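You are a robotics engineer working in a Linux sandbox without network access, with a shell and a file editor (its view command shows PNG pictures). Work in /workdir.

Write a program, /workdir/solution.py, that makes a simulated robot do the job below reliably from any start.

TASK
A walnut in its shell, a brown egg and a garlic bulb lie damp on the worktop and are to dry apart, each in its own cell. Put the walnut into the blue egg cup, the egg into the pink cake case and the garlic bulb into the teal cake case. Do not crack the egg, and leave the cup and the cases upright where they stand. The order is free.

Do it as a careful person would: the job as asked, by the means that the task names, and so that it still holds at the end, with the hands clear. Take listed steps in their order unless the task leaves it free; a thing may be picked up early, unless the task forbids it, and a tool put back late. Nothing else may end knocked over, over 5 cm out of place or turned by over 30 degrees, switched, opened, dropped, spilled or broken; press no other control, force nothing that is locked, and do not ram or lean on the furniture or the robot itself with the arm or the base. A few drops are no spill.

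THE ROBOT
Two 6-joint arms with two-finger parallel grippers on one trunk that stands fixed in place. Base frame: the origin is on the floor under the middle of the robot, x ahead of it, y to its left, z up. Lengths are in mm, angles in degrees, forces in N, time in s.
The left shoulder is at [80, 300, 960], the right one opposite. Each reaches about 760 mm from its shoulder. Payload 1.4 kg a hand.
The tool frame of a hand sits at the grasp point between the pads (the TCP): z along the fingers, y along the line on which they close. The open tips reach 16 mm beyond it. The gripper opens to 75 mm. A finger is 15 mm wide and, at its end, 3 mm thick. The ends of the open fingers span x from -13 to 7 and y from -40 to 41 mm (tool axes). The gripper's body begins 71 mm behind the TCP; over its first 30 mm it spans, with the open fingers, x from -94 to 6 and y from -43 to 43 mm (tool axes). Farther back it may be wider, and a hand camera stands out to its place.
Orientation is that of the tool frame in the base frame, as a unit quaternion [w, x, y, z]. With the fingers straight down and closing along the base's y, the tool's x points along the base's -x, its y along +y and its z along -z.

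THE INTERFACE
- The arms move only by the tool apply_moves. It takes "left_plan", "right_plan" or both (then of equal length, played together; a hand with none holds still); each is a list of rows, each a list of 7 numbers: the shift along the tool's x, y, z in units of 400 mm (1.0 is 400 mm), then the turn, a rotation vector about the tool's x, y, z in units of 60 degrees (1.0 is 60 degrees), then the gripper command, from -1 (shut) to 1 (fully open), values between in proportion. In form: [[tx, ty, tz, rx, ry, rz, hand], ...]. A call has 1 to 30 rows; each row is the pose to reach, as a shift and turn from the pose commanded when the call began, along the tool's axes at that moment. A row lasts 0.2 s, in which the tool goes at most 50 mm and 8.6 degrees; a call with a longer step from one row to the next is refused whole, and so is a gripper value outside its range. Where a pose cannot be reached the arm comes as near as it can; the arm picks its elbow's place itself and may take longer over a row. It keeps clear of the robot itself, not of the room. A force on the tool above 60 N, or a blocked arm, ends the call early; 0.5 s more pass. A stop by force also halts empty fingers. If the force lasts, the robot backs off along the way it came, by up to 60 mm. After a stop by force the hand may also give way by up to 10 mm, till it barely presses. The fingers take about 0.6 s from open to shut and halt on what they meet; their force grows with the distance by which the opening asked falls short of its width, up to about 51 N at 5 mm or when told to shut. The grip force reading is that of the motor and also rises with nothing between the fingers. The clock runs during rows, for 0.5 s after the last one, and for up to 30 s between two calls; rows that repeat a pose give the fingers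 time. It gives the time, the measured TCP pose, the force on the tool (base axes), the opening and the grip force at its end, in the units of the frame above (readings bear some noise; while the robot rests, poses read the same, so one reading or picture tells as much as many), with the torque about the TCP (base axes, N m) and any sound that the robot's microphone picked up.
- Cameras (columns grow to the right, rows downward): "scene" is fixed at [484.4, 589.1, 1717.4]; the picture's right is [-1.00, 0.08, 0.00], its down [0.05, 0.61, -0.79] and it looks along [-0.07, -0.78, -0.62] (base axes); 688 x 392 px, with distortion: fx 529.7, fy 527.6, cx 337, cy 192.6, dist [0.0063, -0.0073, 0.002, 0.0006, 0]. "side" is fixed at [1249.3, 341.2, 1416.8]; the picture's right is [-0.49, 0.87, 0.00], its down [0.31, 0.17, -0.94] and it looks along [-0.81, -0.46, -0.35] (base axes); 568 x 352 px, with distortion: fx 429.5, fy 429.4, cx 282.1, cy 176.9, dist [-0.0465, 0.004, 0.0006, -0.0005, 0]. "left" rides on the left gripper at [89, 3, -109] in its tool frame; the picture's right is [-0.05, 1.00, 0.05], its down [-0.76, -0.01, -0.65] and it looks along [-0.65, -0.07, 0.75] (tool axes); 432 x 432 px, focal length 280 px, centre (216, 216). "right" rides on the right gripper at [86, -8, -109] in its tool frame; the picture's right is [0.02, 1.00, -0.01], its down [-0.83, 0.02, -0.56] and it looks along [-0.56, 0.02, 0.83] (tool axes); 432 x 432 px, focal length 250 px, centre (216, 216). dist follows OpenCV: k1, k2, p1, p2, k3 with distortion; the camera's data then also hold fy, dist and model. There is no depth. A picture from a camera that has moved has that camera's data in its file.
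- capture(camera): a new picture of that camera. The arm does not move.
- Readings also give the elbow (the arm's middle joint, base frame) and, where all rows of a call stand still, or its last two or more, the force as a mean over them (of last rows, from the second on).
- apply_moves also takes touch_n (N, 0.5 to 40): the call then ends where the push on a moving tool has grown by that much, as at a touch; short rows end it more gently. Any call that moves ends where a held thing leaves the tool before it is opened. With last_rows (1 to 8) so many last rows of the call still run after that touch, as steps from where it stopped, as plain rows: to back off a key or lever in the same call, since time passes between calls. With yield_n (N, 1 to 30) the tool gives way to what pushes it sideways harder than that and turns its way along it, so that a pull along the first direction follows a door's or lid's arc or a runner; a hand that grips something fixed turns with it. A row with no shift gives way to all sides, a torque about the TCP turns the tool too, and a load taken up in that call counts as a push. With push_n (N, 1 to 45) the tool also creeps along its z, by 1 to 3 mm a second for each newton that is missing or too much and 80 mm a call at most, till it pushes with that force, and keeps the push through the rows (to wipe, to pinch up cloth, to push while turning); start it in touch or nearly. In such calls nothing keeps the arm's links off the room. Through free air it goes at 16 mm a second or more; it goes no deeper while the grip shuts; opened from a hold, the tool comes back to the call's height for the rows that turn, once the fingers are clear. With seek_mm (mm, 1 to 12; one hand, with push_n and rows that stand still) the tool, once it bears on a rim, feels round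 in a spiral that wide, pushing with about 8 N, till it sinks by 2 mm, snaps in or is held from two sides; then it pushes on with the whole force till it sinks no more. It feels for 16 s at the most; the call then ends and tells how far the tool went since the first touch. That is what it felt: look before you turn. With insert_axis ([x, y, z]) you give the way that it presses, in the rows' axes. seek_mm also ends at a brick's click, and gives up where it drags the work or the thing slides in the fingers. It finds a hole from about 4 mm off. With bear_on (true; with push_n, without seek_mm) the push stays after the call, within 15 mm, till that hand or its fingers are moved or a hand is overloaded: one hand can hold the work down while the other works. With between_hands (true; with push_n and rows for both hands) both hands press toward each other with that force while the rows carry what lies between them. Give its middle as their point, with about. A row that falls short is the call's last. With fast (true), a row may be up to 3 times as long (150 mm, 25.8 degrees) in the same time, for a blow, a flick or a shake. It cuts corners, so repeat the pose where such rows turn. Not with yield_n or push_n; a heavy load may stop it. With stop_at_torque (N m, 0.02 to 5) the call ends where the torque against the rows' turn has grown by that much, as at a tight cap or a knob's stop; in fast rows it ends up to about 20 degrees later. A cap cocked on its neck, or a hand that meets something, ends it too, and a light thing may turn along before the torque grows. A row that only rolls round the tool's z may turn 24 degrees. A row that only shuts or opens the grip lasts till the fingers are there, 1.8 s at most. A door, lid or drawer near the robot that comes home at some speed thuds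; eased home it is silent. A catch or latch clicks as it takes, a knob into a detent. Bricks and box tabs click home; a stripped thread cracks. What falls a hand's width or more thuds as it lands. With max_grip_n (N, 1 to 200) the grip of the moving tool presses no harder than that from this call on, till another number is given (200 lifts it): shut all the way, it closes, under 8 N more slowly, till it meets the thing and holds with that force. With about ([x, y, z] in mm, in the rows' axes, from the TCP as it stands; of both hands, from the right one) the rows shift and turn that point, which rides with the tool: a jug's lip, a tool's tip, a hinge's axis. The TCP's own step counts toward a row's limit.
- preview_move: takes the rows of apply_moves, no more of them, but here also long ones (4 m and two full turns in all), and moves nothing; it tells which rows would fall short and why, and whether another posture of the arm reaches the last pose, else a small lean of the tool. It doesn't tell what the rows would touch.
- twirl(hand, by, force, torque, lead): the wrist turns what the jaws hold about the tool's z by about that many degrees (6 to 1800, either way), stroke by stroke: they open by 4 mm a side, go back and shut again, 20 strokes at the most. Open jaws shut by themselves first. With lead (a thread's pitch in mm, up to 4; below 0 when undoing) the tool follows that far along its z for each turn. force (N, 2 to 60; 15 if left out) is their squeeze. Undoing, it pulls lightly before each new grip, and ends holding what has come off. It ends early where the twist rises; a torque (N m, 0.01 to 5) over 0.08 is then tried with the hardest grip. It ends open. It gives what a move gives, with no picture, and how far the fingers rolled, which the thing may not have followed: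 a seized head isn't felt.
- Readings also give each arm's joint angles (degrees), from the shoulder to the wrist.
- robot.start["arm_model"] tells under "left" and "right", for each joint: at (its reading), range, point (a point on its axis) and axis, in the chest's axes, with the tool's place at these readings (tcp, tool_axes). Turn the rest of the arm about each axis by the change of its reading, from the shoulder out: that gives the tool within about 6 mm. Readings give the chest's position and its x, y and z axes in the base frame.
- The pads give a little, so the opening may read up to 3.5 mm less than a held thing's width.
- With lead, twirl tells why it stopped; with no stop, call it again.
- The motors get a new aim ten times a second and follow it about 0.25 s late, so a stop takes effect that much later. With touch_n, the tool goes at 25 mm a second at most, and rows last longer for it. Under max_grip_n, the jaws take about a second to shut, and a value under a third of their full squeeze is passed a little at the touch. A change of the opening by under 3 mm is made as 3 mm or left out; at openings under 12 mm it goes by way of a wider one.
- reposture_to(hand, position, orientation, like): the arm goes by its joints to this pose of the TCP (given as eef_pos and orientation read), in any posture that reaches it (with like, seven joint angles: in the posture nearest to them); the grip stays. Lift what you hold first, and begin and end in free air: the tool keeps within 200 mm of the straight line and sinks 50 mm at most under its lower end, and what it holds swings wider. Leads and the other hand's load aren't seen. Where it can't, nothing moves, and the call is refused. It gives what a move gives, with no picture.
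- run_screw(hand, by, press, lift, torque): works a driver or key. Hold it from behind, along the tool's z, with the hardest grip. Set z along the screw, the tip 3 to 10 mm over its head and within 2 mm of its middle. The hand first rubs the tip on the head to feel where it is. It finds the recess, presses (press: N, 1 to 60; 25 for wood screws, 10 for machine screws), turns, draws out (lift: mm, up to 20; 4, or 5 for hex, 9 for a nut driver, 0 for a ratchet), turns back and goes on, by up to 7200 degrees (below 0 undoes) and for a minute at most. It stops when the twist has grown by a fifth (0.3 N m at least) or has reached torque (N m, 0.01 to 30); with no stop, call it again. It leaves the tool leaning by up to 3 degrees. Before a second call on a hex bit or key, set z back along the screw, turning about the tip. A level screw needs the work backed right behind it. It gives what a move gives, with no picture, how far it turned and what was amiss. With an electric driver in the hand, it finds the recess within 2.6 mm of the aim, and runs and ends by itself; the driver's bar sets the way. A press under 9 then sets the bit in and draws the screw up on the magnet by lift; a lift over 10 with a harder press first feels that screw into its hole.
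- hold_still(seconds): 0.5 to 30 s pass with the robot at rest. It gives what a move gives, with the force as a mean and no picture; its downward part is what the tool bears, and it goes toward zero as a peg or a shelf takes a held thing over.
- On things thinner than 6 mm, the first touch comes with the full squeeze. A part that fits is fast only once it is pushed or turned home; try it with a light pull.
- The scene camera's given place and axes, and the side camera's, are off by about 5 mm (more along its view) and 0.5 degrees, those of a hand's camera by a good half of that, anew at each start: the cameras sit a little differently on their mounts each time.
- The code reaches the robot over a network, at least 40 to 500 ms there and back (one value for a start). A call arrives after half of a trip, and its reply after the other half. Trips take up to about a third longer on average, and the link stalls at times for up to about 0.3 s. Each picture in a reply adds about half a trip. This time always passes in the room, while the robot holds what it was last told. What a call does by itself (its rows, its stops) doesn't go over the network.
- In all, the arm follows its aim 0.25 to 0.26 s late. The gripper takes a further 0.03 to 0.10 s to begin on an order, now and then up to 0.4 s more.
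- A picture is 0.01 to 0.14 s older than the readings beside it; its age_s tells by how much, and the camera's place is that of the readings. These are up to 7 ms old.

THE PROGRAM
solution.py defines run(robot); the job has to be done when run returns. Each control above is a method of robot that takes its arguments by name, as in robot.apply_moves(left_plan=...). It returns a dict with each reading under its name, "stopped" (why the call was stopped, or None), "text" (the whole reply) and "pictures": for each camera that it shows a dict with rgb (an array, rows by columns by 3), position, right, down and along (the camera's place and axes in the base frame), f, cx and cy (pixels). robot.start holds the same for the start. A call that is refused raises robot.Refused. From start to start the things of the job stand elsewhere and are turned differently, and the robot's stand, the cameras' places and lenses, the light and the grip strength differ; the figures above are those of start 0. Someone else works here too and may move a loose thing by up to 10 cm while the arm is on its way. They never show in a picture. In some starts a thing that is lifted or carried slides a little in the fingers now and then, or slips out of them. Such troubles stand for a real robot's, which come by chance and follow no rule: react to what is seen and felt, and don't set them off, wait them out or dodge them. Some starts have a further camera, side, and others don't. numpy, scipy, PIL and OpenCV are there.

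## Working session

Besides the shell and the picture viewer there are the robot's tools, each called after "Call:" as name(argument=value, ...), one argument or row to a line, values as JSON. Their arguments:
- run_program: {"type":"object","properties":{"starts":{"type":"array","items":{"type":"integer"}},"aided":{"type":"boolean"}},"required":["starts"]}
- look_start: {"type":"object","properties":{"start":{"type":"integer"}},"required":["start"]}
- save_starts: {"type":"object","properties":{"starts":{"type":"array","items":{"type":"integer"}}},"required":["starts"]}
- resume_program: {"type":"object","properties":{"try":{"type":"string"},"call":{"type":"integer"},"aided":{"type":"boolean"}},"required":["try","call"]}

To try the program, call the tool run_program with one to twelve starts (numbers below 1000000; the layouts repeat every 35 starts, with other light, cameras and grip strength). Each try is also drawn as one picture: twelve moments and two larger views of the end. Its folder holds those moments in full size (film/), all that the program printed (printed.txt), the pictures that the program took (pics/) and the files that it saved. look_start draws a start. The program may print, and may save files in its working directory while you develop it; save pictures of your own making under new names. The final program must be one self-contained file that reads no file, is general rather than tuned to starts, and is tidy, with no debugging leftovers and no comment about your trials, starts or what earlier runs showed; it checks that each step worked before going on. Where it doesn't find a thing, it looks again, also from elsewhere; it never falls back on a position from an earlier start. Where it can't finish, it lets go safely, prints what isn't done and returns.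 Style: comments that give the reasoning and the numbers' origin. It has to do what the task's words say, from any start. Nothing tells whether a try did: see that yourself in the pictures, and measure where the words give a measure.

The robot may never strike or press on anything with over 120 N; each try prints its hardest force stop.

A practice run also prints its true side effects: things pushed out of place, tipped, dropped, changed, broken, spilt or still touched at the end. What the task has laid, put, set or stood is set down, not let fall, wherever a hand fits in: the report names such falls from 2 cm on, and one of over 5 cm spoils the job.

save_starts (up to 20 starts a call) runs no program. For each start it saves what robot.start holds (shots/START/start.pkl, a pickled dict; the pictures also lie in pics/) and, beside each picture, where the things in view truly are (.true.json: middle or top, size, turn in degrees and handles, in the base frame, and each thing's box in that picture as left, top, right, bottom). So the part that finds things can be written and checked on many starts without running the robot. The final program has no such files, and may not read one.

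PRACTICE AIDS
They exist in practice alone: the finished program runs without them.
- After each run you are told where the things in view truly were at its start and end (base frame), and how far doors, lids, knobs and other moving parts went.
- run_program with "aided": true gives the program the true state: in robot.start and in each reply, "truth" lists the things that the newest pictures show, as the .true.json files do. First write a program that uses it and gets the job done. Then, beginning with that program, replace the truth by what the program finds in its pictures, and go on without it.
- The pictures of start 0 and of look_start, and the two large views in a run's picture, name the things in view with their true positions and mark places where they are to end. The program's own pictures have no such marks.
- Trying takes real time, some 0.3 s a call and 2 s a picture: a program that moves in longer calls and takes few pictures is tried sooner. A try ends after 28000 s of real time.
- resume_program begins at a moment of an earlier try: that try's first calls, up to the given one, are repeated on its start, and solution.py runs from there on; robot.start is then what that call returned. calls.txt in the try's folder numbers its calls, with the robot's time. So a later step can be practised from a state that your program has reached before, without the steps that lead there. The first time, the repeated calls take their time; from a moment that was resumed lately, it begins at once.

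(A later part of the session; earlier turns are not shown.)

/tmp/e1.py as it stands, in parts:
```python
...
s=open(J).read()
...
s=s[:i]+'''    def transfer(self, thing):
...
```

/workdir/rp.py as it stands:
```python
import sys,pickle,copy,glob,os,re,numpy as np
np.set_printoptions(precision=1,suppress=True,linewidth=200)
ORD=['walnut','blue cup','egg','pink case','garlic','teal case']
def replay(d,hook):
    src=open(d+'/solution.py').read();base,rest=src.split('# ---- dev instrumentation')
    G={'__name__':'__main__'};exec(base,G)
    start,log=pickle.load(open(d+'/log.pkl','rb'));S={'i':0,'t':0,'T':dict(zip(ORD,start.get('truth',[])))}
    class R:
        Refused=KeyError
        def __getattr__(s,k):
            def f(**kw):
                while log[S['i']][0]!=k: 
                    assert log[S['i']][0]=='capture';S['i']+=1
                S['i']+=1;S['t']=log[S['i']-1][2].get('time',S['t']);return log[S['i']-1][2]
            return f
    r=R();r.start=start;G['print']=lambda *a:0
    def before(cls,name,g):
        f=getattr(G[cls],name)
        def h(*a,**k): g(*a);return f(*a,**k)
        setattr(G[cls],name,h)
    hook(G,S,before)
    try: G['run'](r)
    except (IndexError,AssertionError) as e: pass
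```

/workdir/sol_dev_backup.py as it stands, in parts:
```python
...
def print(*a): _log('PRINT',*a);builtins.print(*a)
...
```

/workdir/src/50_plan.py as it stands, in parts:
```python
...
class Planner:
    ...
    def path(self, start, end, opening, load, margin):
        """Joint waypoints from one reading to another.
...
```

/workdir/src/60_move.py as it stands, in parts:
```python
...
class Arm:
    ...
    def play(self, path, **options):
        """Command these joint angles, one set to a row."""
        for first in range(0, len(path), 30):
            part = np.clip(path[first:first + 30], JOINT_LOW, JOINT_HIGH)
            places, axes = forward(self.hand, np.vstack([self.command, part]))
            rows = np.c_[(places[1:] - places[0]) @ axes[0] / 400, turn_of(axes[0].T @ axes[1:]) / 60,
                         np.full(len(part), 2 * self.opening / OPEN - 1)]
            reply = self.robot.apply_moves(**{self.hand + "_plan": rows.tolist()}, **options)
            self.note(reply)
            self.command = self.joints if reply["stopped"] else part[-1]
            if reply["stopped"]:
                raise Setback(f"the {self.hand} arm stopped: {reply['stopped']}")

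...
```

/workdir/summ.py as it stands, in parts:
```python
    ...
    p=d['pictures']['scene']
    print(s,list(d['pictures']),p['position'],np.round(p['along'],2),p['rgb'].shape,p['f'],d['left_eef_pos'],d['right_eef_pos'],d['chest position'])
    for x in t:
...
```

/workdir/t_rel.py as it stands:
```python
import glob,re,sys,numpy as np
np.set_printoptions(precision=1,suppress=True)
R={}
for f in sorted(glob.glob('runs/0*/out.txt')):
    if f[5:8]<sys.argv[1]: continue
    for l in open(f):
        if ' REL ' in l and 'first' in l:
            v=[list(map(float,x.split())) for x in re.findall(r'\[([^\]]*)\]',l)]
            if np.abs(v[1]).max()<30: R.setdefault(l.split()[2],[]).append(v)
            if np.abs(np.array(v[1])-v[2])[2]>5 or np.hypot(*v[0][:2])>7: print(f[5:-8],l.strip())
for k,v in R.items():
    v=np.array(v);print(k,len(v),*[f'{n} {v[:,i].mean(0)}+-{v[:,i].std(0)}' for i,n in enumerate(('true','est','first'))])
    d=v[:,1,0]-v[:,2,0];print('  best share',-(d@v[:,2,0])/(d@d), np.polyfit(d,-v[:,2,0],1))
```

Call:
run_program(
  starts=[156,226,48,49,50,52,53,54,55,58,61,63],
  aided=true,
)

```text
start 156: the program ran to its end; ended at 228 s after 196 calls; force stops 0; side effects: none; picture: runs/033_start156/film.png
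truly, at the start (base frame, mm): walnut middle [796.0, -49.0, 915.0], turned 3.0 degrees; egg cup middle [736.0, 15.0, 924.0], turned 175.0 degrees; egg middle [716.0, -125.0, 921.0], turned -41.0 degrees; silicone cake case middle [538.0, -129.0, 916.0], turned -150.0 degrees; garlic middle [586.0, -316.0, 920.0], turned -136.0 degrees; silicone cake case middle [789.0, -308.0, 916.0], turned 178.0 degrees; dishwasher start button middle [424.0, -383.0, 763.0], slid to -0.0 (shut 0.0, open 2.0); dishwasher program dial middle [411.0, -133.0, 769.0], turned to 0.0 degrees (shut 0.0, open 240.0); checked tea towel middle [450.0, 237.0, 591.0], its own corners [[451.0, 334.0, 345.0], [459.0, 141.0, 337.0], [459.0, 133.0, 521.0], [456.0, 331.0, 519.0]], 4% lying open; right sink cupboard door middle [519.0, 350.0, 492.0], turned to 0.0 degrees (shut 0.0, open 80.0); dishwasher door middle [459.0, -217.0, 459.0], turned to -0.0 degrees (shut 0.0, open 88.0)
truly, at the end (base frame, mm): walnut middle [734.0, 17.0, 938.0], turned 2.0 degrees; egg cup middle [735.0, 14.0, 924.0], turned 174.0 degrees; egg middle [538.0, -128.0, 929.0], turned -114.0 degrees; silicone cake case middle [540.0, -127.0, 916.0], turned -155.0 degrees; garlic middle [789.0, -305.0, 924.0], turned -175.0 degrees; silicone cake case middle [791.0, -307.0, 916.0], turned -168.0 degrees; dishwasher start button middle [424.0, -383.0, 763.0], slid to -0.0 (shut 0.0, open 2.0); dishwasher program dial middle [411.0, -133.0, 769.0], turned to 0.0 degrees (shut 0.0, open 240.0); dishwasher power button middle [418.0, -33.0, 763.0], slid to -0.0 (shut 0.0, open 2.0)
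truly, parts that move: dishwasher start button slides from 0 (shut) to 2 (open) mm: -0 at the start, -0 to -0 on the way, -0 at the end; dishwasher program dial turns from 0 (shut) to 240 (open) degrees: 0 at the start, 0 to 0 on the way, 0 at the end; right sink cupboard door turns from 0 (shut) to 80 (open) degrees: 0 at the start, 0 to 0 on the way, 0 at the end; dishwasher door turns from 0 (shut) to 88 (open) degrees: -0 at the start, -0 to -0 on the way, -0 at the end; dishwasher power button slides from 0 (shut) to 2 (open) mm: -0 at the start, -0 to -0 on the way, -0 at the end
Setback: the walnut moved as the hand came down.

start 226: the program ran to its end; ended at 340 s after 239 calls; force stops 0; side effects: none; picture: runs/033_start226/film.png
truly, at the start (base frame, mm): walnut middle [796.0, -49.0, 915.0], turned 3.0 degrees; egg cup middle [736.0, 15.0, 924.0], turned 175.0 degrees; egg middle [716.0, -125.0, 921.0], turned -41.0 degrees; silicone cake case middle [538.0, -129.0, 916.0], turned -150.0 degrees; garlic middle [586.0, -316.0, 920.0], turned -136.0 degrees; silicone cake case middle [789.0, -308.0, 916.0], turned 178.0 degrees; dishwasher start button middle [424.0, -383.0, 763.0], slid to -0.0 (shut 0.0, open 2.0); dishwasher program dial middle [411.0, -133.0, 769.0], turned to 0.0 degrees (shut 0.0, open 240.0); checked tea towel middle [450.0, 237.0, 591.0], its own corners [[451.0, 334.0, 345.0], [459.0, 141.0, 337.0], [459.0, 133.0, 521.0], [456.0, 331.0, 519.0]], 4% lying open; right sink cupboard door middle [519.0, 350.0, 492.0], turned to 0.0 degrees (shut 0.0, open 80.0); dishwasher door middle [459.0, -217.0, 459.0], turned to -0.0 degrees (shut 0.0, open 88.0)
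truly, at the end (base frame, mm): walnut middle [736.0, 14.0, 935.0], turned -179.0 degrees; egg cup middle [736.0, 15.0, 924.0], turned 175.0 degrees; egg middle [539.0, -131.0, 930.0], turned -20.0 degrees; silicone cake case middle [537.0, -130.0, 916.0], turned -152.0 degrees; garlic middle [792.0, -306.0, 923.0], turned 115.0 degrees; silicone cake case middle [789.0, -309.0, 916.0], turned 177.0 degrees; dishwasher start button middle [424.0, -383.0, 763.0], slid to -0.0 (shut 0.0, open 2.0); dishwasher program dial middle [411.0, -133.0, 769.0], turned to 0.0 degrees (shut 0.0, open 240.0); dishwasher power button middle [418.0, -33.0, 763.0], slid to -0.0 (shut 0.0, open 2.0); plug middle [1047.0, 229.0, 918.0], turned -86.0 degrees
truly, parts that move: dishwasher start button slides from 0 (shut) to 2 (open) mm: -0 at the start, -0 to -0 on the way, -0 at the end; dishwasher program dial turns from 0 (shut) to 240 (open) degrees: 0 at the start, 0 to 0 on the way, 0 at the end; right sink cupboard door turns from 0 (shut) to 80 (open) degrees: 0 at the start, 0 to 0 on the way, 0 at the end; dishwasher door turns from 0 (shut) to 88 (open) degrees: -0 at the start, -0 to -0 on the way, -0 at the end; dishwasher power button slides from 0 (shut) to 2 (open) mm: -0 at the start, -0 to -0 on the way, -0 at the end
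Setback: the right arm stopped: stopped in row 10 (right hand): the held thing left the tool; the commanded pose is now the measured one.
Setback: the left arm stopped: stopped in row 1 (left hand): the held thing left the tool; the commanded pose is now the measured one.
Setback: the left arm stopped: stopped in row 3 (left hand): the arm was blocked; the commanded pose is now the measured one.

start 48: the program ran to its end; ended at 165 s after 162 calls; force stops 0; side effects: none; picture: runs/033_start48/film.png
truly, at the start (base frame, mm): walnut middle [649.0, -74.0, 918.0], turned 26.0 degrees; egg cup middle [512.0, 87.0, 927.0], turned -130.0 degrees; egg middle [710.0, -234.0, 924.0], turned -8.0 degrees; silicone cake case middle [479.0, -279.0, 918.0], turned 11.0 degrees; garlic middle [551.0, -242.0, 923.0], turned 83.0 degrees; silicone cake case middle [566.0, -370.0, 918.0], turned 41.0 degrees; dishwasher start button middle [327.0, -388.0, 765.0], slid to -0.0 (shut 0.0, open 2.0); dishwasher program dial middle [301.0, -139.0, 771.0], turned to 0.0 degrees (shut 0.0, open 240.0); checked tea towel middle [321.0, 233.0, 593.0], its own corners [[316.0, 329.0, 347.0], [334.0, 138.0, 339.0], [335.0, 129.0, 523.0], [321.0, 327.0, 521.0]], 4% lying open; right sink cupboard door middle [384.0, 349.0, 494.0], turned to 0.0 degrees (shut 0.0, open 80.0); dishwasher door middle [353.0, -220.0, 461.0], turned to -0.0 degrees (shut 0.0, open 88.0)
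truly, at the end (base frame, mm): walnut middle [510.0, 90.0, 939.0], turned 55.0 degrees; egg cup middle [510.0, 88.0, 927.0], turned -138.0 degrees; egg middle [479.0, -276.0, 935.0], turned 10.0 degrees; silicone cake case middle [479.0, -277.0, 918.0], turned 13.0 degrees; garlic middle [567.0, -371.0, 927.0], turned 68.0 degrees; silicone cake case middle [566.0, -370.0, 918.0], turned 41.0 degrees; dishwasher start button middle [327.0, -388.0, 765.0], slid to -0.0 (shut 0.0, open 2.0); dishwasher program dial middle [301.0, -139.0, 771.0], turned to 0.0 degrees (shut 0.0, open 240.0); dishwasher power button middle [303.0, -38.0, 765.0], slid to -0.0 (shut 0.0, open 2.0)
truly, parts that move: dishwasher start button slides from 0 (shut) to 2 (open) mm: -0 at the start, -0 to -0 on the way, -0 at the end; dishwasher program dial turns from 0 (shut) to 240 (open) degrees: 0 at the start, 0 to 0 on the way, 0 at the end; right sink cupboard door turns from 0 (shut) to 80 (open) degrees: 0 at the start, 0 to 0 on the way, 0 at the end; dishwasher door turns from 0 (shut) to 88 (open) degrees: -0 at the start, -0 to -0 on the way, -0 at the end; dishwasher power button slides from 0 (shut) to 2 (open) mm: -0 at the start, -0 to -0 on the way, -0 at the end

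start 49: the program ran to its end; ended at 172 s after 151 calls; force stops 0; side effects: none; picture: runs/033_start49/film.png
truly, at the start (base frame, mm): walnut middle [734.0, -60.0, 915.0], turned 146.0 degrees; egg cup middle [481.0, 7.0, 924.0], turned -173.0 degrees; egg middle [530.0, -312.0, 920.0], turned -65.0 degrees; silicone cake case middle [515.0, -148.0, 915.0], turned 30.0 degrees; garlic middle [546.0, -459.0, 919.0], turned -23.0 degrees; silicone cake case middle [686.0, -423.0, 915.0], turned -94.0 degrees; dishwasher program dial middle [349.0, -214.0, 768.0], turned to 0.0 degrees (shut 0.0, open 240.0); dishwasher start button middle [343.0, -464.0, 762.0], slid to -0.0 (shut 0.0, open 2.0); dishwasher power button middle [365.0, -115.0, 762.0], slid to -0.0 (shut 0.0, open 2.0); checked tea towel middle [385.0, 137.0, 590.0], its own corners [[371.0, 234.0, 344.0], [411.0, 46.0, 337.0], [409.0, 34.0, 520.0], [378.0, 230.0, 518.0]], 4% lying open; right sink cupboard door middle [437.0, 258.0, 491.0], turned to 12.6 degrees (shut 0.0, open 80.0); dishwasher door middle [391.0, -301.0, 458.0], turned to -0.0 degrees (shut 0.0, open 88.0)
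truly, at the end (base frame, mm): walnut middle [478.0, 9.0, 938.0], turned 59.0 degrees; egg cup middle [481.0, 7.0, 924.0], turned -173.0 degrees; egg middle [514.0, -151.0, 928.0], turned -30.0 degrees; silicone cake case middle [513.0, -146.0, 915.0], turned 39.0 degrees; garlic middle [686.0, -418.0, 923.0], turned 13.0 degrees; silicone cake case middle [688.0, -420.0, 915.0], turned -94.0 degrees; dishwasher program dial middle [349.0, -214.0, 768.0], turned to 0.0 degrees (shut 0.0, open 240.0); dishwasher start button middle [343.0, -464.0, 762.0], slid to -0.0 (shut 0.0, open 2.0); dishwasher power button middle [365.0, -115.0, 762.0], slid to -0.0 (shut 0.0, open 2.0)
truly, parts that move: dishwasher program dial turns from 0 (shut) to 240 (open) degrees: 0 at the start, 0 to 0 on the way, 0 at the end; dishwasher start button slides from 0 (shut) to 2 (open) mm: -0 at the start, -0 to -0 on the way, -0 at the end; dishwasher power button slides from 0 (shut) to 2 (open) mm: -0 at the start, -0 to -0 on the way, -0 at the end; right sink cupboard door turns from 0 (shut) to 80 (open) degrees: 12.6 at the start, 12.6 to 12.6 on the way, 12.6 at the end; dishwasher door turns from 0 (shut) to 88 (open) degrees: -0 at the start, -0 to -0 on the way, -0 at the end

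start 50: the program ran to its end; ended at 152 s after 145 calls; force stops 0; side effects: none; picture: runs/033_start50/film.png
truly, at the start (base frame, mm): walnut middle [551.0, 48.0, 933.0], turned 3.0 degrees; egg cup middle [484.0, -23.0, 942.0], turned 9.0 degrees; egg middle [698.0, -132.0, 940.0], turned 33.0 degrees; silicone cake case middle [504.0, -184.0, 934.0], turned -114.0 degrees; garlic middle [403.0, -224.0, 939.0], turned 177.0 degrees; silicone cake case middle [698.0, -357.0, 934.0], turned -59.0 degrees; dishwasher start button middle [274.0, -382.0, 780.0], slid to -0.0 (shut 0.0, open 2.0); dishwasher program dial middle [267.0, -132.0, 786.0], turned to 0.0 degrees (shut 0.0, open 240.0); checked tea towel middle [280.0, 218.0, 609.0], its own corners [[258.0, 313.0, 363.0], [313.0, 129.0, 355.0], [312.0, 117.0, 539.0], [265.0, 310.0, 537.0]], 4% lying open; dishwasher power button middle [277.0, -32.0, 780.0], slid to -0.0 (shut 0.0, open 2.0); right sink cupboard door middle [321.0, 342.0, 510.0], turned to 14.4 degrees (shut 0.0, open 80.0); kettle base middle [204.0, -764.0, 931.0], turned -102.0 degrees; dishwasher door middle [313.0, -217.0, 477.0], turned to -0.0 degrees (shut 0.0, open 88.0); kettle middle [197.0, -795.0, 1033.0], turned -102.0 degrees
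truly, at the end (base frame, mm): walnut middle [483.0, -22.0, 954.0], turned 137.0 degrees; egg cup middle [484.0, -22.0, 942.0], turned 8.0 degrees; egg middle [505.0, -185.0, 950.0], turned 20.0 degrees; silicone cake case middle [505.0, -185.0, 934.0], turned -114.0 degrees; garlic middle [705.0, -356.0, 942.0], turned -158.0 degrees; silicone cake case middle [703.0, -354.0, 934.0], turned -65.0 degrees; dishwasher start button middle [274.0, -382.0, 780.0], slid to -0.0 (shut 0.0, open 2.0); dishwasher program dial middle [267.0, -132.0, 786.0], turned to 0.0 degrees (shut 0.0, open 240.0); dishwasher power button middle [277.0, -32.0, 780.0], slid to -0.0 (shut 0.0, open 2.0); kettle base middle [204.0, -764.0, 931.0], turned -102.0 degrees; kettle lid middle [204.0, -768.0, 1134.0], turned to -0.0 degrees (shut 0.0, open 82.0); kettle middle [197.0, -795.0, 1033.0], turned -102.0 degrees; checked tea towel middle [280.0, 218.0, 609.0], its own corners [[258.0, 313.0, 363.0], [313.0, 129.0, 355.0], [312.0, 117.0, 539.0], [265.0, 310.0, 537.0]], 4% lying open
truly, parts that move: dishwasher start button slides from 0 (shut) to 2 (open) mm: -0 at the start, -0 to -0 on the way, -0 at the end; dishwasher program dial turns from 0 (shut) to 240 (open) degrees: 0 at the start, 0 to 0 on the way, 0 at the end; dishwasher power button slides from 0 (shut) to 2 (open) mm: -0 at the start, -0 to -0 on the way, -0 at the end; right sink cupboard door turns from 0 (shut) to 80 (open) degrees: 14.4 at the start, 14.4 to 14.4 on the way, 14.4 at the end; dishwasher door turns from 0 (shut) to 88 (open) degrees: -0 at the start, -0 to -0 on the way, -0 at the end; kettle lid turns from 0 (shut) to 82 (open) degrees: -0 at the start, -0 to -0 on the way, -0 at the end

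start 52: the program ran to its end; ended at 112 s after 115 calls; force stops 0; side effects: none; picture: runs/033_start52/film.png
truly, at the start (base frame, mm): walnut middle [625.0, 263.0, 923.0], turned 125.0 degrees; egg cup middle [501.0, 369.0, 932.0], turned -56.0 degrees; egg middle [689.0, 299.0, 930.0], turned -164.0 degrees; silicone cake case middle [560.0, 209.0, 925.0], turned 68.0 degrees; garlic middle [674.0, 18.0, 930.0], turned 154.0 degrees; silicone cake case middle [658.0, 158.0, 925.0], turned 110.0 degrees; dishwasher program dial middle [452.0, 76.0, 777.0], turned to 0.0 degrees (shut 0.0, open 240.0); dishwasher start button middle [624.0, -105.0, 771.0], slid to -0.0 (shut 0.0, open 2.0); checked tea towel middle [242.0, 384.0, 599.0], its own corners [[180.0, 458.0, 353.0], [311.0, 316.0, 346.0], [317.0, 310.0, 529.0], [186.0, 459.0, 527.0]], 4% lying open; corner cupboard door middle [485.0, -404.0, 498.0], turned to 0.0 degrees (shut 0.0, open 100.0); kettle switch middle [770.0, -533.0, 948.0], turned to 0.0 degrees (shut 0.0, open 14.0)
truly, at the end (base frame, mm): walnut middle [500.0, 369.0, 944.0], turned 141.0 degrees; egg cup middle [501.0, 369.0, 932.0], turned -56.0 degrees; egg middle [558.0, 209.0, 938.0], turned 161.0 degrees; silicone cake case middle [561.0, 208.0, 925.0], turned 70.0 degrees; garlic middle [657.0, 161.0, 932.0], turned 178.0 degrees; silicone cake case middle [658.0, 158.0, 925.0], turned 109.0 degrees; dishwasher program dial middle [452.0, 76.0, 777.0], turned to 0.0 degrees (shut 0.0, open 240.0)
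truly, parts that move: dishwasher program dial turns from 0 (shut) to 240 (open) degrees: 0 at the start, 0 to 0 on the way, 0 at the end; dishwasher start button slides from 0 (shut) to 2 (open) mm: -0 at the start, -0 to -0 on the way, -0 at the end; corner cupboard door turns from 0 (shut) to 100 (open) degrees: 0 at the start, 0 to 0 on the way, 0 at the end; kettle switch turns from 0 (shut) to 14 (open) degrees: 0 at the start, 0 to 0 on the way, 0 at the end

start 53: the program ran to its end; ended at 133 s after 114 calls; force stops 0; side effects: none; picture: runs/033_start53/film.png
truly, at the start (base frame, mm): walnut middle [515.0, 138.0, 924.0], turned 40.0 degrees; egg cup middle [431.0, 103.0, 933.0], turned 166.0 degrees; egg middle [660.0, -119.0, 930.0], turned -13.0 degrees; silicone cake case middle [452.0, -35.0, 925.0], turned 32.0 degrees; garlic middle [568.0, -128.0, 929.0], turned -126.0 degrees; silicone cake case middle [560.0, -299.0, 925.0], turned 41.0 degrees; dishwasher start button middle [305.0, -341.0, 771.0], slid to -0.0 (shut 0.0, open 2.0); checked tea towel middle [324.0, 279.0, 599.0], its own corners [[324.0, 375.0, 353.0], [334.0, 183.0, 346.0], [334.0, 174.0, 529.0], [329.0, 373.0, 528.0]], 4% lying open; right sink cupboard door middle [392.0, 392.0, 501.0], turned to 0.0 degrees (shut 0.0, open 80.0); kettle base middle [249.0, -726.0, 921.0], turned -100.0 degrees; dishwasher door middle [338.0, -176.0, 467.0], turned to -0.0 degrees (shut 0.0, open 88.0)
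truly, at the end (base frame, mm): walnut middle [433.0, 103.0, 944.0], turned 6.0 degrees; egg cup middle [432.0, 103.0, 933.0], turned 166.0 degrees; egg middle [457.0, -33.0, 937.0], turned 32.0 degrees; silicone cake case middle [455.0, -35.0, 925.0], turned 31.0 degrees; garlic middle [560.0, -299.0, 933.0], turned -143.0 degrees; silicone cake case middle [560.0, -299.0, 925.0], turned 41.0 degrees; dishwasher start button middle [305.0, -341.0, 771.0], slid to -0.0 (shut 0.0, open 2.0); dishwasher program dial middle [289.0, -92.0, 777.0], turned to 0.0 degrees (shut 0.0, open 240.0); kettle lid middle [249.0, -730.0, 1125.0], turned to -0.0 degrees (shut 0.0, open 82.0); kettle base middle [249.0, -726.0, 921.0], turned -100.0 degrees
truly, parts that move: dishwasher start button slides from 0 (shut) to 2 (open) mm: -0 at the start, -0 to -0 on the way, -0 at the end; right sink cupboard door turns from 0 (shut) to 80 (open) degrees: 0 at the start, 0 to 0 on the way, 0 at the end; dishwasher door turns from 0 (shut) to 88 (open) degrees: -0 at the start, -0 to -0 on the way, -0 at the end; kettle lid turns from 0 (shut) to 82 (open) degrees: -0 at the start, -0 to -0 on the way, -0 at the end; dishwasher program dial turns from 0 (shut) to 240 (open) degrees: 0 at the start, 0 to 0 on the way, 0 at the end

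start 54: the program ran to its end; ended at 153 s after 137 calls; force stops 0; side effects: none; picture: runs/033_start54/film.png
truly, at the start (base frame, mm): walnut middle [641.0, -22.0, 923.0], turned -63.0 degrees; egg cup middle [530.0, 121.0, 932.0], turned -24.0 degrees; egg middle [683.0, -176.0, 929.0], turned -35.0 degrees; silicone cake case middle [483.0, -178.0, 923.0], turned -137.0 degrees; garlic middle [479.0, -303.0, 928.0], turned 125.0 degrees; silicone cake case middle [600.0, -359.0, 923.0], turned 110.0 degrees; dishwasher start button middle [299.0, -369.0, 769.0], slid to -0.0 (shut 0.0, open 2.0); dishwasher program dial middle [300.0, -119.0, 775.0], turned to 0.0 degrees (shut 0.0, open 240.0); checked tea towel middle [360.0, 248.0, 598.0], its own corners [[366.0, 345.0, 352.0], [363.0, 152.0, 344.0], [363.0, 143.0, 528.0], [371.0, 342.0, 526.0]], 4% lying open; right sink cupboard door middle [436.0, 356.0, 499.0], turned to 0.0 degrees (shut 0.0, open 80.0); dishwasher door middle [343.0, -206.0, 466.0], turned to -0.0 degrees (shut 0.0, open 88.0)
truly, at the end (base frame, mm): walnut middle [532.0, 121.0, 945.0], turned -12.0 degrees; egg cup middle [531.0, 120.0, 932.0], turned -24.0 degrees; egg middle [483.0, -179.0, 940.0], turned -9.0 degrees; silicone cake case middle [482.0, -179.0, 923.0], turned -144.0 degrees; garlic middle [601.0, -359.0, 932.0], turned 128.0 degrees; silicone cake case middle [600.0, -358.0, 923.0], turned 109.0 degrees; dishwasher start button middle [299.0, -369.0, 769.0], slid to -0.0 (shut 0.0, open 2.0); dishwasher program dial middle [300.0, -119.0, 775.0], turned to 0.0 degrees (shut 0.0, open 240.0); checked tea towel middle [360.0, 248.0, 598.0], its own corners [[366.0, 345.0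, 352.0], [363.0, 152.0, 344.0], [363.0, 143.0, 528.0], [371.0, 342.0, 526.0]], 4% lying open
truly, parts that move: dishwasher start button slides from 0 (shut) to 2 (open) mm: -0 at the start, -0 to -0 on the way, -0 at the end; dishwasher program dial turns from 0 (shut) to 240 (open) degrees: 0 at the start, 0 to 0 on the way, 0 at the end; right sink cupboard door turns from 0 (shut) to 80 (open) degrees: 0 at the start, 0 to 0 on the way, 0 at the end; dishwasher door turns from 0 (shut) to 88 (open) degrees: -0 at the start, -0 to -0 on the way, -0 at the end

start 55: the program ran to its end; ended at 125 s after 114 calls; force stops 0; side effects: none; picture: runs/033_start55/film.png
truly, at the start (base frame, mm): walnut middle [703.0, 14.0, 927.0], turned -125.0 degrees; egg cup middle [548.0, 38.0, 936.0], turned -150.0 degrees; egg middle [673.0, -212.0, 932.0], turned -64.0 degrees; silicone cake case middle [589.0, -344.0, 927.0], turned 30.0 degrees; garlic middle [484.0, -394.0, 932.0], turned 151.0 degrees; silicone cake case middle [767.0, -370.0, 927.0], turned -14.0 degrees; dishwasher program dial middle [369.0, -194.0, 780.0], turned to 0.0 degrees (shut 0.0, open 240.0); dishwasher start button middle [354.0, -444.0, 774.0], slid to -0.0 (shut 0.0, open 2.0); dishwasher power button middle [388.0, -96.0, 774.0], slid to -0.0 (shut 0.0, open 2.0); checked tea towel middle [450.0, 169.0, 602.0], its own corners [[462.0, 265.0, 356.0], [448.0, 73.0, 349.0], [447.0, 64.0, 532.0], [467.0, 262.0, 530.0]], 4% lying open; right sink cupboard door middle [532.0, 273.0, 503.0], turned to 0.0 degrees (shut 0.0, open 80.0); dishwasher door middle [407.0, -283.0, 470.0], turned to -0.0 degrees (shut 0.0, open 88.0)
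truly, at the end (base frame, mm): walnut middle [549.0, 38.0, 948.0], turned -130.0 degrees; egg cup middle [548.0, 38.0, 936.0], turned -149.0 degrees; egg middle [592.0, -346.0, 941.0], turned -16.0 degrees; silicone cake case middle [588.0, -344.0, 927.0], turned 30.0 degrees; garlic middle [764.0, -367.0, 934.0], turned -171.0 degrees; silicone cake case middle [766.0, -370.0, 927.0], turned -15.0 degrees; dishwasher program dial middle [369.0, -194.0, 780.0], turned to 0.0 degrees (shut 0.0, open 240.0); dishwasher start button middle [354.0, -444.0, 774.0], slid to -0.0 (shut 0.0, open 2.0); dishwasher power button middle [388.0, -96.0, 774.0], slid to -0.0 (shut 0.0, open 2.0)
truly, parts that move: dishwasher program dial turns from 0 (shut) to 240 (open) degrees: 0 at the start, 0 to 0 on the way, 0 at the end; dishwasher start button slides from 0 (shut) to 2 (open) mm: -0 at the start, -0 to -0 on the way, -0 at the end; dishwasher power button slides from 0 (shut) to 2 (open) mm: -0 at the start, -0 to -0 on the way, -0 at the end; right sink cupboard door turns from 0 (shut) to 80 (open) degrees: 0 at the start, 0 to 0 on the way, 0 at the end; dishwasher door turns from 0 (shut) to 88 (open) degrees: -0 at the start, -0 to -0 on the way, -0 at the end

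start 58: the program ran to its end; ended at 168 s after 150 calls; force stops 0; side effects: none; picture: runs/033_start58/film.png
truly, at the start (base frame, mm): walnut middle [626.0, 22.0, 915.0], turned 160.0 degrees; egg cup middle [506.0, 30.0, 925.0], turned 159.0 degrees; egg middle [765.0, -89.0, 921.0], turned 89.0 degrees; silicone cake case middle [524.0, -101.0, 916.0], turned 91.0 degrees; garlic middle [476.0, -397.0, 920.0], turned -156.0 degrees; silicone cake case middle [767.0, -336.0, 916.0], turned 88.0 degrees; dishwasher start button middle [369.0, -385.0, 762.0], slid to -0.0 (shut 0.0, open 2.0); dishwasher program dial middle [375.0, -135.0, 768.0], turned to 0.0 degrees (shut 0.0, open 240.0); dishwasher power button middle [389.0, -35.0, 762.0], slid to -0.0 (shut 0.0, open 2.0); checked tea towel middle [441.0, 232.0, 591.0], its own corners [[449.0, 328.0, 345.0], [442.0, 135.0, 337.0], [442.0, 127.0, 521.0], [454.0, 325.0, 519.0]], 4% lying open; right sink cupboard door middle [518.0, 339.0, 492.0], turned to 0.0 degrees (shut 0.0, open 80.0); dishwasher door middle [416.0, -222.0, 459.0], turned to -0.0 degrees (shut 0.0, open 88.0)
truly, at the end (base frame, mm): walnut middle [505.0, 30.0, 937.0], turned 137.0 degrees; egg cup middle [505.0, 30.0, 925.0], turned 159.0 degrees; egg middle [523.0, -101.0, 929.0], turned 48.0 degrees; silicone cake case middle [525.0, -101.0, 916.0], turned 87.0 degrees; garlic middle [767.0, -336.0, 923.0], turned -148.0 degrees; silicone cake case middle [770.0, -336.0, 916.0], turned 90.0 degrees; dishwasher start button middle [369.0, -385.0, 762.0], slid to -0.0 (shut 0.0, open 2.0); dishwasher program dial middle [375.0, -135.0, 768.0], turned to 0.0 degrees (shut 0.0, open 240.0);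 dishwasher power button middle [389.0, -35.0, 762.0], slid to -0.0 (shut 0.0, open 2.0)
truly, parts that move: dishwasher start button slides from 0 (shut) to 2 (open) mm: -0 at the start, -0 to -0 on the way, -0 at the end; dishwasher program dial turns from 0 (shut) to 240 (open) degrees: 0 at the start, 0 to 0 on the way, 0 at the end; dishwasher power button slides from 0 (shut) to 2 (open) mm: -0 at the start, -0 to -0 on the way, -0 at the end; right sink cupboard door turns from 0 (shut) to 80 (open) degrees: 0 at the start, 0 to 0 on the way, 0 at the end; dishwasher door turns from 0 (shut) to 88 (open) degrees: -0 at the start, -0 to -0 on the way, -0 at the end; kettle lid turns from 0 (shut) to 82 (open) degrees: -0 at the start, -0 to -0 on the way, -0 at the end

start 61: the program ran to its end; ended at 122 s after 110 calls; force stops 0; side effects: none; picture: runs/033_start61/film.png
truly, at the start (base frame, mm): walnut middle [627.0, 576.0, 921.0], turned -43.0 degrees; egg cup middle [492.0, 492.0, 931.0], turned -56.0 degrees; egg middle [695.0, 423.0, 927.0], turned 78.0 degrees; silicone cake case middle [570.0, 401.0, 922.0], turned 116.0 degrees; garlic middle [568.0, 204.0, 926.0], turned -20.0 degrees; silicone cake case middle [821.0, 293.0, 922.0], turned -81.0 degrees; dishwasher power button middle [324.0, 272.0, 768.0], slid to -0.0 (shut 0.0, open 2.0); checked tea towel middle [145.0, 477.0, 597.0], its own corners [[74.0, 542.0, 350.0], [222.0, 418.0, 343.0], [228.0, 413.0, 526.0], [79.0, 544.0, 525.0]], 4% lying open; dishwasher start button middle [587.0, 41.0, 768.0], slid to -0.0 (shut 0.0, open 2.0); corner cupboard door middle [488.0, -273.0, 495.0], turned to 0.0 degrees (shut 0.0, open 100.0)
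truly, at the end (base frame, mm): walnut middle [493.0, 493.0, 944.0], turned -34.0 degrees; egg cup middle [492.0, 492.0, 931.0], turned -56.0 degrees; egg middle [571.0, 398.0, 935.0], turned 31.0 degrees; silicone cake case middle [569.0, 397.0, 922.0], turned 119.0 degrees; garlic middle [826.0, 294.0, 930.0], turned 34.0 degrees; silicone cake case middle [822.0, 295.0, 922.0], turned -69.0 degrees; dishwasher program dial middle [393.0, 199.0, 774.0], turned to 0.0 degrees (shut 0.0, open 240.0)
truly, parts that move: dishwasher power button slides from 0 (shut) to 2 (open) mm: -0 at the start, -0 to -0 on the way, -0 at the end; dishwasher start button slides from 0 (shut) to 2 (open) mm: -0 at the start, -0 to -0 on the way, -0 at the end; corner cupboard door turns from 0 (shut) to 100 (open) degrees: 0 at the start, 0 to 0 on the way, 0 at the end; dishwasher program dial turns from 0 (shut) to 240 (open) degrees: 0 at the start, 0 to 0 on the way, 0 at the end

start 63: the program ran to its end; ended at 104 s after 111 calls; force stops 0; side effects: none; picture: runs/033_start63/film.png
truly, at the start (base frame, mm): walnut middle [539.0, -314.0, 928.0], turned 151.0 degrees; egg cup middle [428.0, -290.0, 937.0], turned 82.0 degrees; egg middle [605.0, -455.0, 934.0], turned 153.0 degrees; silicone cake case middle [452.0, -510.0, 929.0], turned 123.0 degrees; garlic middle [442.0, -663.0, 933.0], turned 13.0 degrees; silicone cake case middle [487.0, -758.0, 929.0], turned -107.0 degrees; dishwasher program dial middle [232.0, -498.0, 781.0], turned to 0.0 degrees (shut 0.0, open 240.0); dishwasher power button middle [251.0, -399.0, 775.0], slid to -0.0 (shut 0.0, open 2.0)
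truly, at the end (base frame, mm): walnut middle [427.0, -291.0, 949.0], turned -164.0 degrees; egg cup middle [427.0, -290.0, 937.0], turned 82.0 degrees; egg middle [448.0, -510.0, 941.0], turned 167.0 degrees; silicone cake case middle [451.0, -511.0, 929.0], turned 120.0 degrees; garlic middle [490.0, -762.0, 936.0], turned 3.0 degrees; silicone cake case middle [489.0, -758.0, 929.0], turned -104.0 degrees; dishwasher program dial middle [232.0, -498.0, 781.0], turned to 0.0 degrees (shut 0.0, open 240.0); dishwasher power button middle [251.0, -399.0, 775.0], slid to -0.0 (shut 0.0, open 2.0); dishwasher start button middle [216.0, -748.0, 775.0], slid to -0.0 (shut 0.0, open 2.0)
truly, parts that move: dishwasher program dial turns from 0 (shut) to 240 (open) degrees: 0 at the start, 0 to 0 on the way, 0 at the end; dishwasher power button slides from 0 (shut) to 2 (open) mm: -0 at the start, -0 to -0 on the way, -0 at the end; dishwasher start button slides from 0 (shut) to 2 (open) mm: -0 at the start, -0 to -0 on the way, -0 at the end
```

```bash
cd /workdir && grep -n "PRINT" runs/033_start226/out.txt | cut -c1-100; T=$(grep "PRINT.*blocked" runs/033_start226/out.txt | cut -d' ' -f1); awk -v a=$((T-45)) -v b=$((T+25)) '$1+0>=a && $1+0<=b' runs/033_start226/out.txt | sed 's/table [0-9.]* \[[^]]*\]//; s/array//g; s/  */ /g' | cut -c1-190; ls runs/033_start226/film | head -20; python t_rel.py 033
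```

```text
58:107 PRINT Setback: the right arm stopped: stopped in row 10 (right hand): the held thing left the
85:156 PRINT Setback: the left arm stopped: stopped in row 1 (left hand): the held thing left the to
124:221 PRINT Setback: the left arm stopped: stopped in row 3 (left hand): the arm was blocked; the 
177 VIEW 32 left wbe... 
177 PLAN grasp walnut left r 687 [-0.9 53.9 20.7 0. 0. 10.2 10.7] slope 17 w 28.8 strain [0.] gaps [ 0. 11.] q [-24.3 66.9 28.6 30.1 0.3 18.1] 0.8s
181 settle err [-2.3 -1.2 -0.6] Fz -0.2 
183 settle err [-0.1 -0.3 3.5] Fz 1.5 
183 VIEW 33 left wb.... 
186 settle err [-1.1 -0.6 3.3] Fz -2.4 
186 VIEW 34 left w..... 
195 settle err [-0.5 -1.1 2.8] Fz 2.4 
197 fingers (0,) 28.3 11.1 tcp [688. 37.8 20.1] lnut@697,27,11/120
200 settle err [ 0.6 2.4 -4. ] Fz 0.4 lnut@695,33,16/121
200 load [ 1.1 -0. 10.9] 28.3
200 VIEW 35 left ...... 
200 PLAN release blue cup left r 729 [-6. 70.5 16.4 60.7 0.1] slope 15 w 35.3 strain [0.] gaps [2.6 2.6] q [-22.6 62.9 39. 7. 6.3 16.4] 0.2s
200 carry [37 43 49 55 57 60 59 60 61 62 62 60 59] 0.2s
202 travel err [-45.9 23.5 -17.6] lnut@687,36,48/121
202 load [-0.3 -0. 12.3] 28.3
202 VIEW 36 left ...... 
202 PLAN release blue cup left r 729 [-5.1 69.7 14.2 60.8 0.4] slope 13 w 35.3 strain [-0.] gaps [2.6 2.6] q [-22.6 63.2 37.8 8.7 5.4 13.8] 0.2s
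202 carry [38 45 50 55 57 60 60 61 61 62 62 60 59] 0.3s
205 travel err [ -4.2 1. -10.5] lnut@731,12,97/111
205 load [ 0.5 -0. 11.8] 28.3
205 VIEW 37 left ...... lnut@733,11,96/111
205 PLAN release blue cup left r 729 [-4.4 70. 14.8 60.4 0.5] slope 14 w 35.3 strain [0.] gaps [2.5 2.6] q [-22.8 63.1 38.1 8.2 4.5 14.1] 0.2s
207 settle err [-0.5 -0. -1.7] Fz -4.2 lnut@733,11,61/112
211 settle err [-1.2 0.4 2.1] Fz 0.4 lnut@733,11,59/112
211 REL walnut true [-1.2 -4.8 59. ] est-true [-1.2 1.9 3.1] first-true [-3.7 2.1 4.3]
213 fingers (35.3,) 35.3 0.2 tcp [720.8 23. 67.3] lnut@736,14,34/96
214 fingers (32.099999999999994,) 32.5 0.0 tcp [720.8 23. 67.3] 
221 !! stops so far: 1
221 !! stopped in row 3 (left hand): the arm was blocked; the commanded pose is now the measured one
221 PRINT Setback: the left arm stopped: stopped in row 3 (left hand): the arm was blocked; the commanded pose is now the measured one.
222 !! left hand out of reach, approached as far as the arm can: row 2 (row 2: joint 3 at its end (1 is at the shoulder); short by 31.0 mm and 5.0 degrees)
222 !! stops so far: 1
222 VIEW 38 scene ..epgt 
222 FILLED scene walnut True 0.78
222 VIEW 39 side .....t 
222 FILLED side walnut True 0.89
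222 PLAN look teal case right r 726 [ 1.1 42.7 -103.5 13.5 0. 128.3] slope 41 w 75.0 strain [0.] gaps [66.7 47.7] q [ 5.9 49.6 42.8 44.9 5.4 -99.8] 0.1s
228 !! stops so far: 1
228 VIEW 40 right .....t 
228 PLAN look garlic right r 525 [ 0.1 28. -41.1 15. 0. 128.1] slope 18 w 75.0 strain [-0.] gaps [109.4 89.5] q [ 4.4 30.9 53.2 67.9 4.6 -36.1] 0.1s
231 !! stops so far: 1
231 VIEW 41 right ..epg. 
231 PLAN grasp garlic right r 527 [-0.2 31.9 0.2 -1. 0. 6. 11. ] slope 0 w 42.0 strain [0.] gaps [ 7.4 64.5] q [-1. 37.8 68.9 41.4 2.4 0.9] 1.1s
235 !! stops so far: 1
235 VIEW 42 right ..e.gt {'garlic': ([ 553.7, -270.6])} rlic@550,-272,18/26
235 PLAN grasp garlic right r 495 [-0.1 32. -0.1 -1. 0. 6. 11. ] slope 0 w 41.8 strain [-0.] gaps [ 7.3 45.2] q [ 3.9 29.7 82. 36.2 2.4 0.4] 1.1s
238 !! stops so far: 1
238 VIEW 43 right ..e.g. rlic@547,-274,18/29
238 PLAN grasp garlic right r 493 [ 0.2 32.3 0. -1. 0. 6. 11. ] slope 0 w 41.6 strain [0.] gaps [ 7.2 47. ] q [ 4. 29.1 83.2 35.4 2. 0.2] 0.9s
242 !! stops so far: 1
243 !! stops so far: 1
243 settle err [ 2.3 -1. 2.1] Fz -0.2 
244 !! stops so far: 1
245 !! stops so far: 1
246 !! stops so far: 1
246 settle err [-0.9 -0.5 -2.6] Fz -0.3 
246 VIEW 44 right ....gt 
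00_0s.png
01_22s.png
02_43s.png
03_72s.png
04_93s.png
05_116s.png
06_136s.png
07_164s.png
08_205s.png
09_248s.png
10_301s.png
11_340s.png
033_start58 85 REL garlic true [-11.    0.4  42. ] est-true [ 8.8 -1.4 -1.2] first-true [10.1 -1.4  0.2]
garlic 12 true [-1.7  0.4 47.4]+-[3.7 2.5 5.7] est [ 0.2 -0.  -1. ]+-[3.5 0.9 1.1] first [ 0.2 -0.1 -0.4]+-[3.7 1.1 1.7]
  best share 1.3418803418803409 [ 1.4 -0.2]
egg 12 true [ 1.6 -0.  44.6]+-[1.4 1.2 2. ] est [-2.4  0.5  0. ]+-[1.6 1.  1.4] first [-2.5  0.5  0.3]+-[1.8 1.  1.6]
  best share 2.2622107969151672 [1.5 2.3]
walnut 12 true [ 1.3 -0.  60.3]+-[2.7 1.8 2.5] est [-1.8 -0.3 -0.3]+-[2.5 1.3 1.6] first [-3.3 -0.4 -0.3]+-[2.3 1.4 1.9]
  best share 1.0591367713004487 [0.3 2.8]
```

View /workdir/runs/033_start226/film.png

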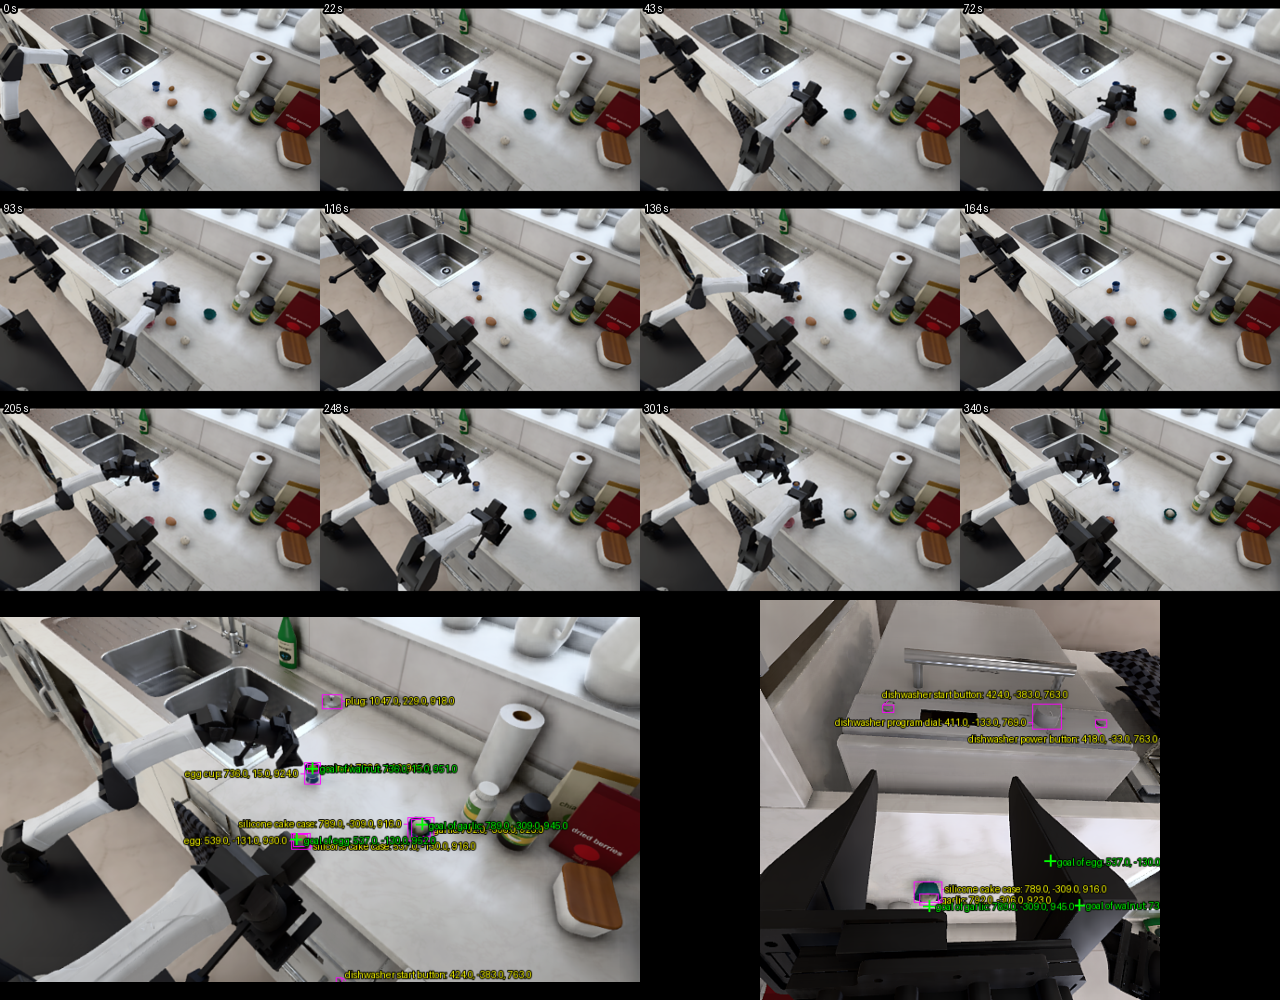

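```bash
cd /workdir && cat > t_blk.py <<'E'
from rp import *
def hook(G,S,before):
    f=G['Arm'].play
    def play(s,path,**k):
        try: f(s,path,**k)
        finally:
            if 196<S['t']<224:
                r=log[S['i']-1][2];print(round(S['t']),len(path),'cmd',path[-1],'read',s.joints,'true joints',r['left_joint angles'] if 'left_joint angles' in r else r.get('left_joint_angles'),r['left_eef_pos'],r['left_ft_force'],'minelbow',round(np.min(np.array(path)[:,2]),1))
    G['Arm'].play=play
start,log=pickle.load(open('runs/033_start226/log.pkl','rb'))
replay('runs/033_start226',hook)
for k,kw,r in log:
    if 220<r.get('time',0)<223 and k=='apply_moves': print(np.array(kw['left_plan'])[:4]*[400,400,400,60,60,60,1],len(kw['left_plan']));print(r['text'][-700:])
E
python t_blk.py | cut -c1-260
```

```text
197 1 cmd [-23.7  66.7  32.5  26.9   0.4  17.9] read [-23.9  66.5  29.9  28.7   1.   17.8] true joints [23.9, 66.4, 0.0, 30.1, 28.6, 89.0, -17.8] [690.5, 32.0, 924.7] [-8.0, 2.9, 0.4] minelbow 32.5
199 3 cmd [-23.7  63.6  32.5  28.2   0.4  17.9] read [-23.7  66.3  29.3  30.3   0.8  18. ] true joints [23.7, 66.4, 0.0, 29.0, 30.5, 89.2, -18.0] [688.8, 36.4, 927.2] [13.7, -5.3, 0.7] minelbow 32.5
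200 1 cmd [-23.9  63.   32.5  28.2   0.4  17.9] read [-23.8  65.8  29.4  30.6   0.6  18. ] true joints [23.8, 65.8, 0.0, 29.4, 30.6, 89.4, -18.0] [687.5, 35.9, 931.6] [7.3, -3.6, 0.4] minelbow 32.5
202 2 cmd [-23.8  66.1  19.7  38.7   0.8  18. ] read [-23.8  65.8  21.6  38.5   0.8  18.2] true joints [23.7, 66.0, 0.0, 21.1, 38.7, 89.2, -18.3] [680.9, 39.3, 964.2] [7.8, -3.7, -0.6] minelbow 19.7
205 6 cmd [-22.6  64.2  32.9  12.5   5.4  13.8] read [-22.8  67.1  27.2  18.5   5.1  14.6] true joints [22.8, 79.9, 0.0, 1.1, 31.9, 84.9, -14.6] [720.2, 19.0, 971.6] [4.6, -2.0, 3.1] minelbow 19.7
207 1 cmd [-22.6  63.6  32.9  11.7   5.4  13.8] read [-22.7  67.5  26.9  16.7   5.1  14.4] true joints [22.7, 80.5, 0.0, 0.3, 30.3, 84.8, -14.4] [724.3, 17.3, 975.6] [-8.9, 3.7, -4.2] minelbow 32.9
208 2 cmd [-22.6  65.   32.9  12.2   5.4  13.8] read [-22.7  67.3  27.5  16.4   5.2  14.3] true joints [22.7, 80.6, 0.0, 0.4, 30.3, 84.8, -14.3] [724.0, 17.4, 974.0] [-6.0, 1.1, -1.4] minelbow 32.9
210 1 cmd [-22.6  65.1  32.9  12.6   5.4  13.8] read [-22.7  67.5  27.1  16.7   5.2  14.3] true joints [22.7, 80.6, 0.0, 0.4, 30.4, 84.8, -14.3] [723.9, 17.2, 973.7] [-4.7, 2.1, -2.3] minelbow 32.9
211 1 cmd [-22.6  65.1  32.9  13.    5.4  13.8] read [-22.7  67.6  27.1  16.9   5.1  14.3] true joints [22.7, 80.6, 0.0, 0.4, 30.6, 84.8, -14.3] [723.6, 17.7, 972.4] [-2.9, 1.4, 0.4] minelbow 32.9
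213 1 cmd [-22.6  65.1  32.9  13.    5.4  13.8] read [-22.8  67.6  27.1  17.    5.1  14.3] true joints [22.7, 80.6, 0.0, 0.4, 30.6, 84.8, -14.3] [723.4, 17.4, 972.7] [-4.8, 1.3, -0.4] minelbow 32.9
214 1 cmd [-22.6  65.1  32.9  13.    5.4  13.8] read [-22.8  67.6  27.1  17.    5.1  14.3] true joints [22.7, 80.6, 0.0, 0.4, 30.6, 84.8, -14.3] [723.4, 17.4, 972.7] [-4.8, 1.3, -1.3] minelbow 32.9
216 4 cmd [-22.9  53.4  46.6   9.8   5.1  13.7] read [-22.8  63.1  27.2  23.3   5.2  14.2] true joints [22.8, 76.1, 0.0, 0.6, 37.1, 84.8, -14.2] [707.3, 23.0, 1002.2] [-4.7, 1.6, -4.3] minelbow 36.3
218 2 cmd [-23.2  45.4  60.2   2.2   4.8  13.7] read [-22.8  63.1  27.2  23.3   5.2  14.2] true joints [22.8, 76.1, 0.0, 0.6, 37.1, 84.8, -14.2] [707.3, 23.0, 1002.2] [-5.1, 2.9, -4.7] minelbow 53.7
219 2 cmd [-23.5  37.9  73.8  -5.5   4.4  13.6] read [-22.8  63.1  27.3  23.3   5.2  14.2] true joints [22.8, 76.1, 0.0, 0.6, 37.1, 84.8, -14.2] [707.3, 23.0, 1002.1] [-6.2, 2.9, -2.9] minelbow 67.4
221 3 cmd [-23.7  30.5  87.3 -13.1   4.   13.5] read [-22.8  63.5  26.5  23.7   5.1  14.3] true joints [22.8, 76.2, 0.0, 0.5, 36.9, 84.8, -14.2] [707.7, 23.0, 1002.2] [-3.3, 1.3, -2.3] minelbow 78.6
222 16 cmd [-0.6 -8.6 98.6 77.3  0.8 -3. ] read [-21.7  60.8  25.9  29.9   5.2  13.6] true joints [21.7, 72.3, 0.0, 2.3, 42.0, 84.9, -13.7] [697.2, 42.0, 1017.1] [3.4, -1.0, 2.1] minelbow 27.5
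[[  2.6  -2.2  -9.7  -0.2  -0.5   0.   -0.1]
 [  5.5  -4.3 -19.3  -0.3  -1.    0.1  -0.1]
 [  8.7  -6.4 -28.8  -0.5  -1.4   0.1  -0.1]] 3
th: 32.5
left_gripper_force: 0.0
left_joint angles: [22.8, 76.2, 0.0, 0.5, 36.9, 84.8, -14.2]
left_elbow: [314.9, 193.0, 1023.0]
right_eef_pos: [294.5, -308.0, 1038.9]
right_orientation: [0.106, 0.006, 0.994, -0.02]
right_ft_force: [-0.1, 0.4, 1.0]
right_torque: [-0.03, 0.02, 0.03]
right_gripper_width: 74.9
right_gripper_force: 0.1
right_joint angles: [-0.4, -8.2, 0.0, 97.8, 78.2, 92.2, 0.1]
right_elbow: [42.2, -300.0, 1221.2]
left joints allow a turn about the tool's z of: [0.0, -50.0]
chest position: [0.1, -0.1, 960.2]
chest axes: [[1.0, 0.0, 0.0], [0.0, 1.0, 0.0], [0.0, 0.0, 1.0]]
stops so far: 1
stopped in row 3 (left hand): the arm was blocked; the commanded pose is now the measured one
[[  -8.4   14.5  -23.6   -0.8    2.1   -1.6    1. ]
 [   6.    28.3  -48.5   -1.6    6.7   -4.     1. ]
 [  14.8   40.7  -77.8   -2.5   10.9   -6.5    1. ]
 [  24.3   50.4 -108.    -3.4   14.8   -8.9    1. ]] 16
72.3, 0.0, 2.3, 42.0, 84.9, -13.7]
left_elbow: [312.0, 200.2, 1040.0]
left hand out of reach, approached as far as the arm can: row 2 (row 2: joint 3 at its end (1 is at the shoulder); short by 31.0 mm and 5.0 degrees)
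right_eef_pos: [294.5, -308.0, 1038.9]
right_orientation: [0.106, 0.006, 0.994, -0.02]
right_ft_force: [0.7, -0.6, -1.2]
right_torque: [-0.02, -0.01, -0.04]
right_gripper_width: 74.9
right_gripper_force: 0.0
right_joint angles: [-0.4, -8.2, 0.0, 97.8, 78.2, 92.2, 0.1]
right_elbow: [42.2, -300.0, 1221.2]
left joints allow a turn about the tool's z of: [10.0, -40.0]
chest position: [0.1, -0.1, 960.2]
chest axes: [[1.0, 0.0, 0.0], [0.0, 1.0, 0.0], [0.0, 0.0, 1.0]]
stops so far: 1
```

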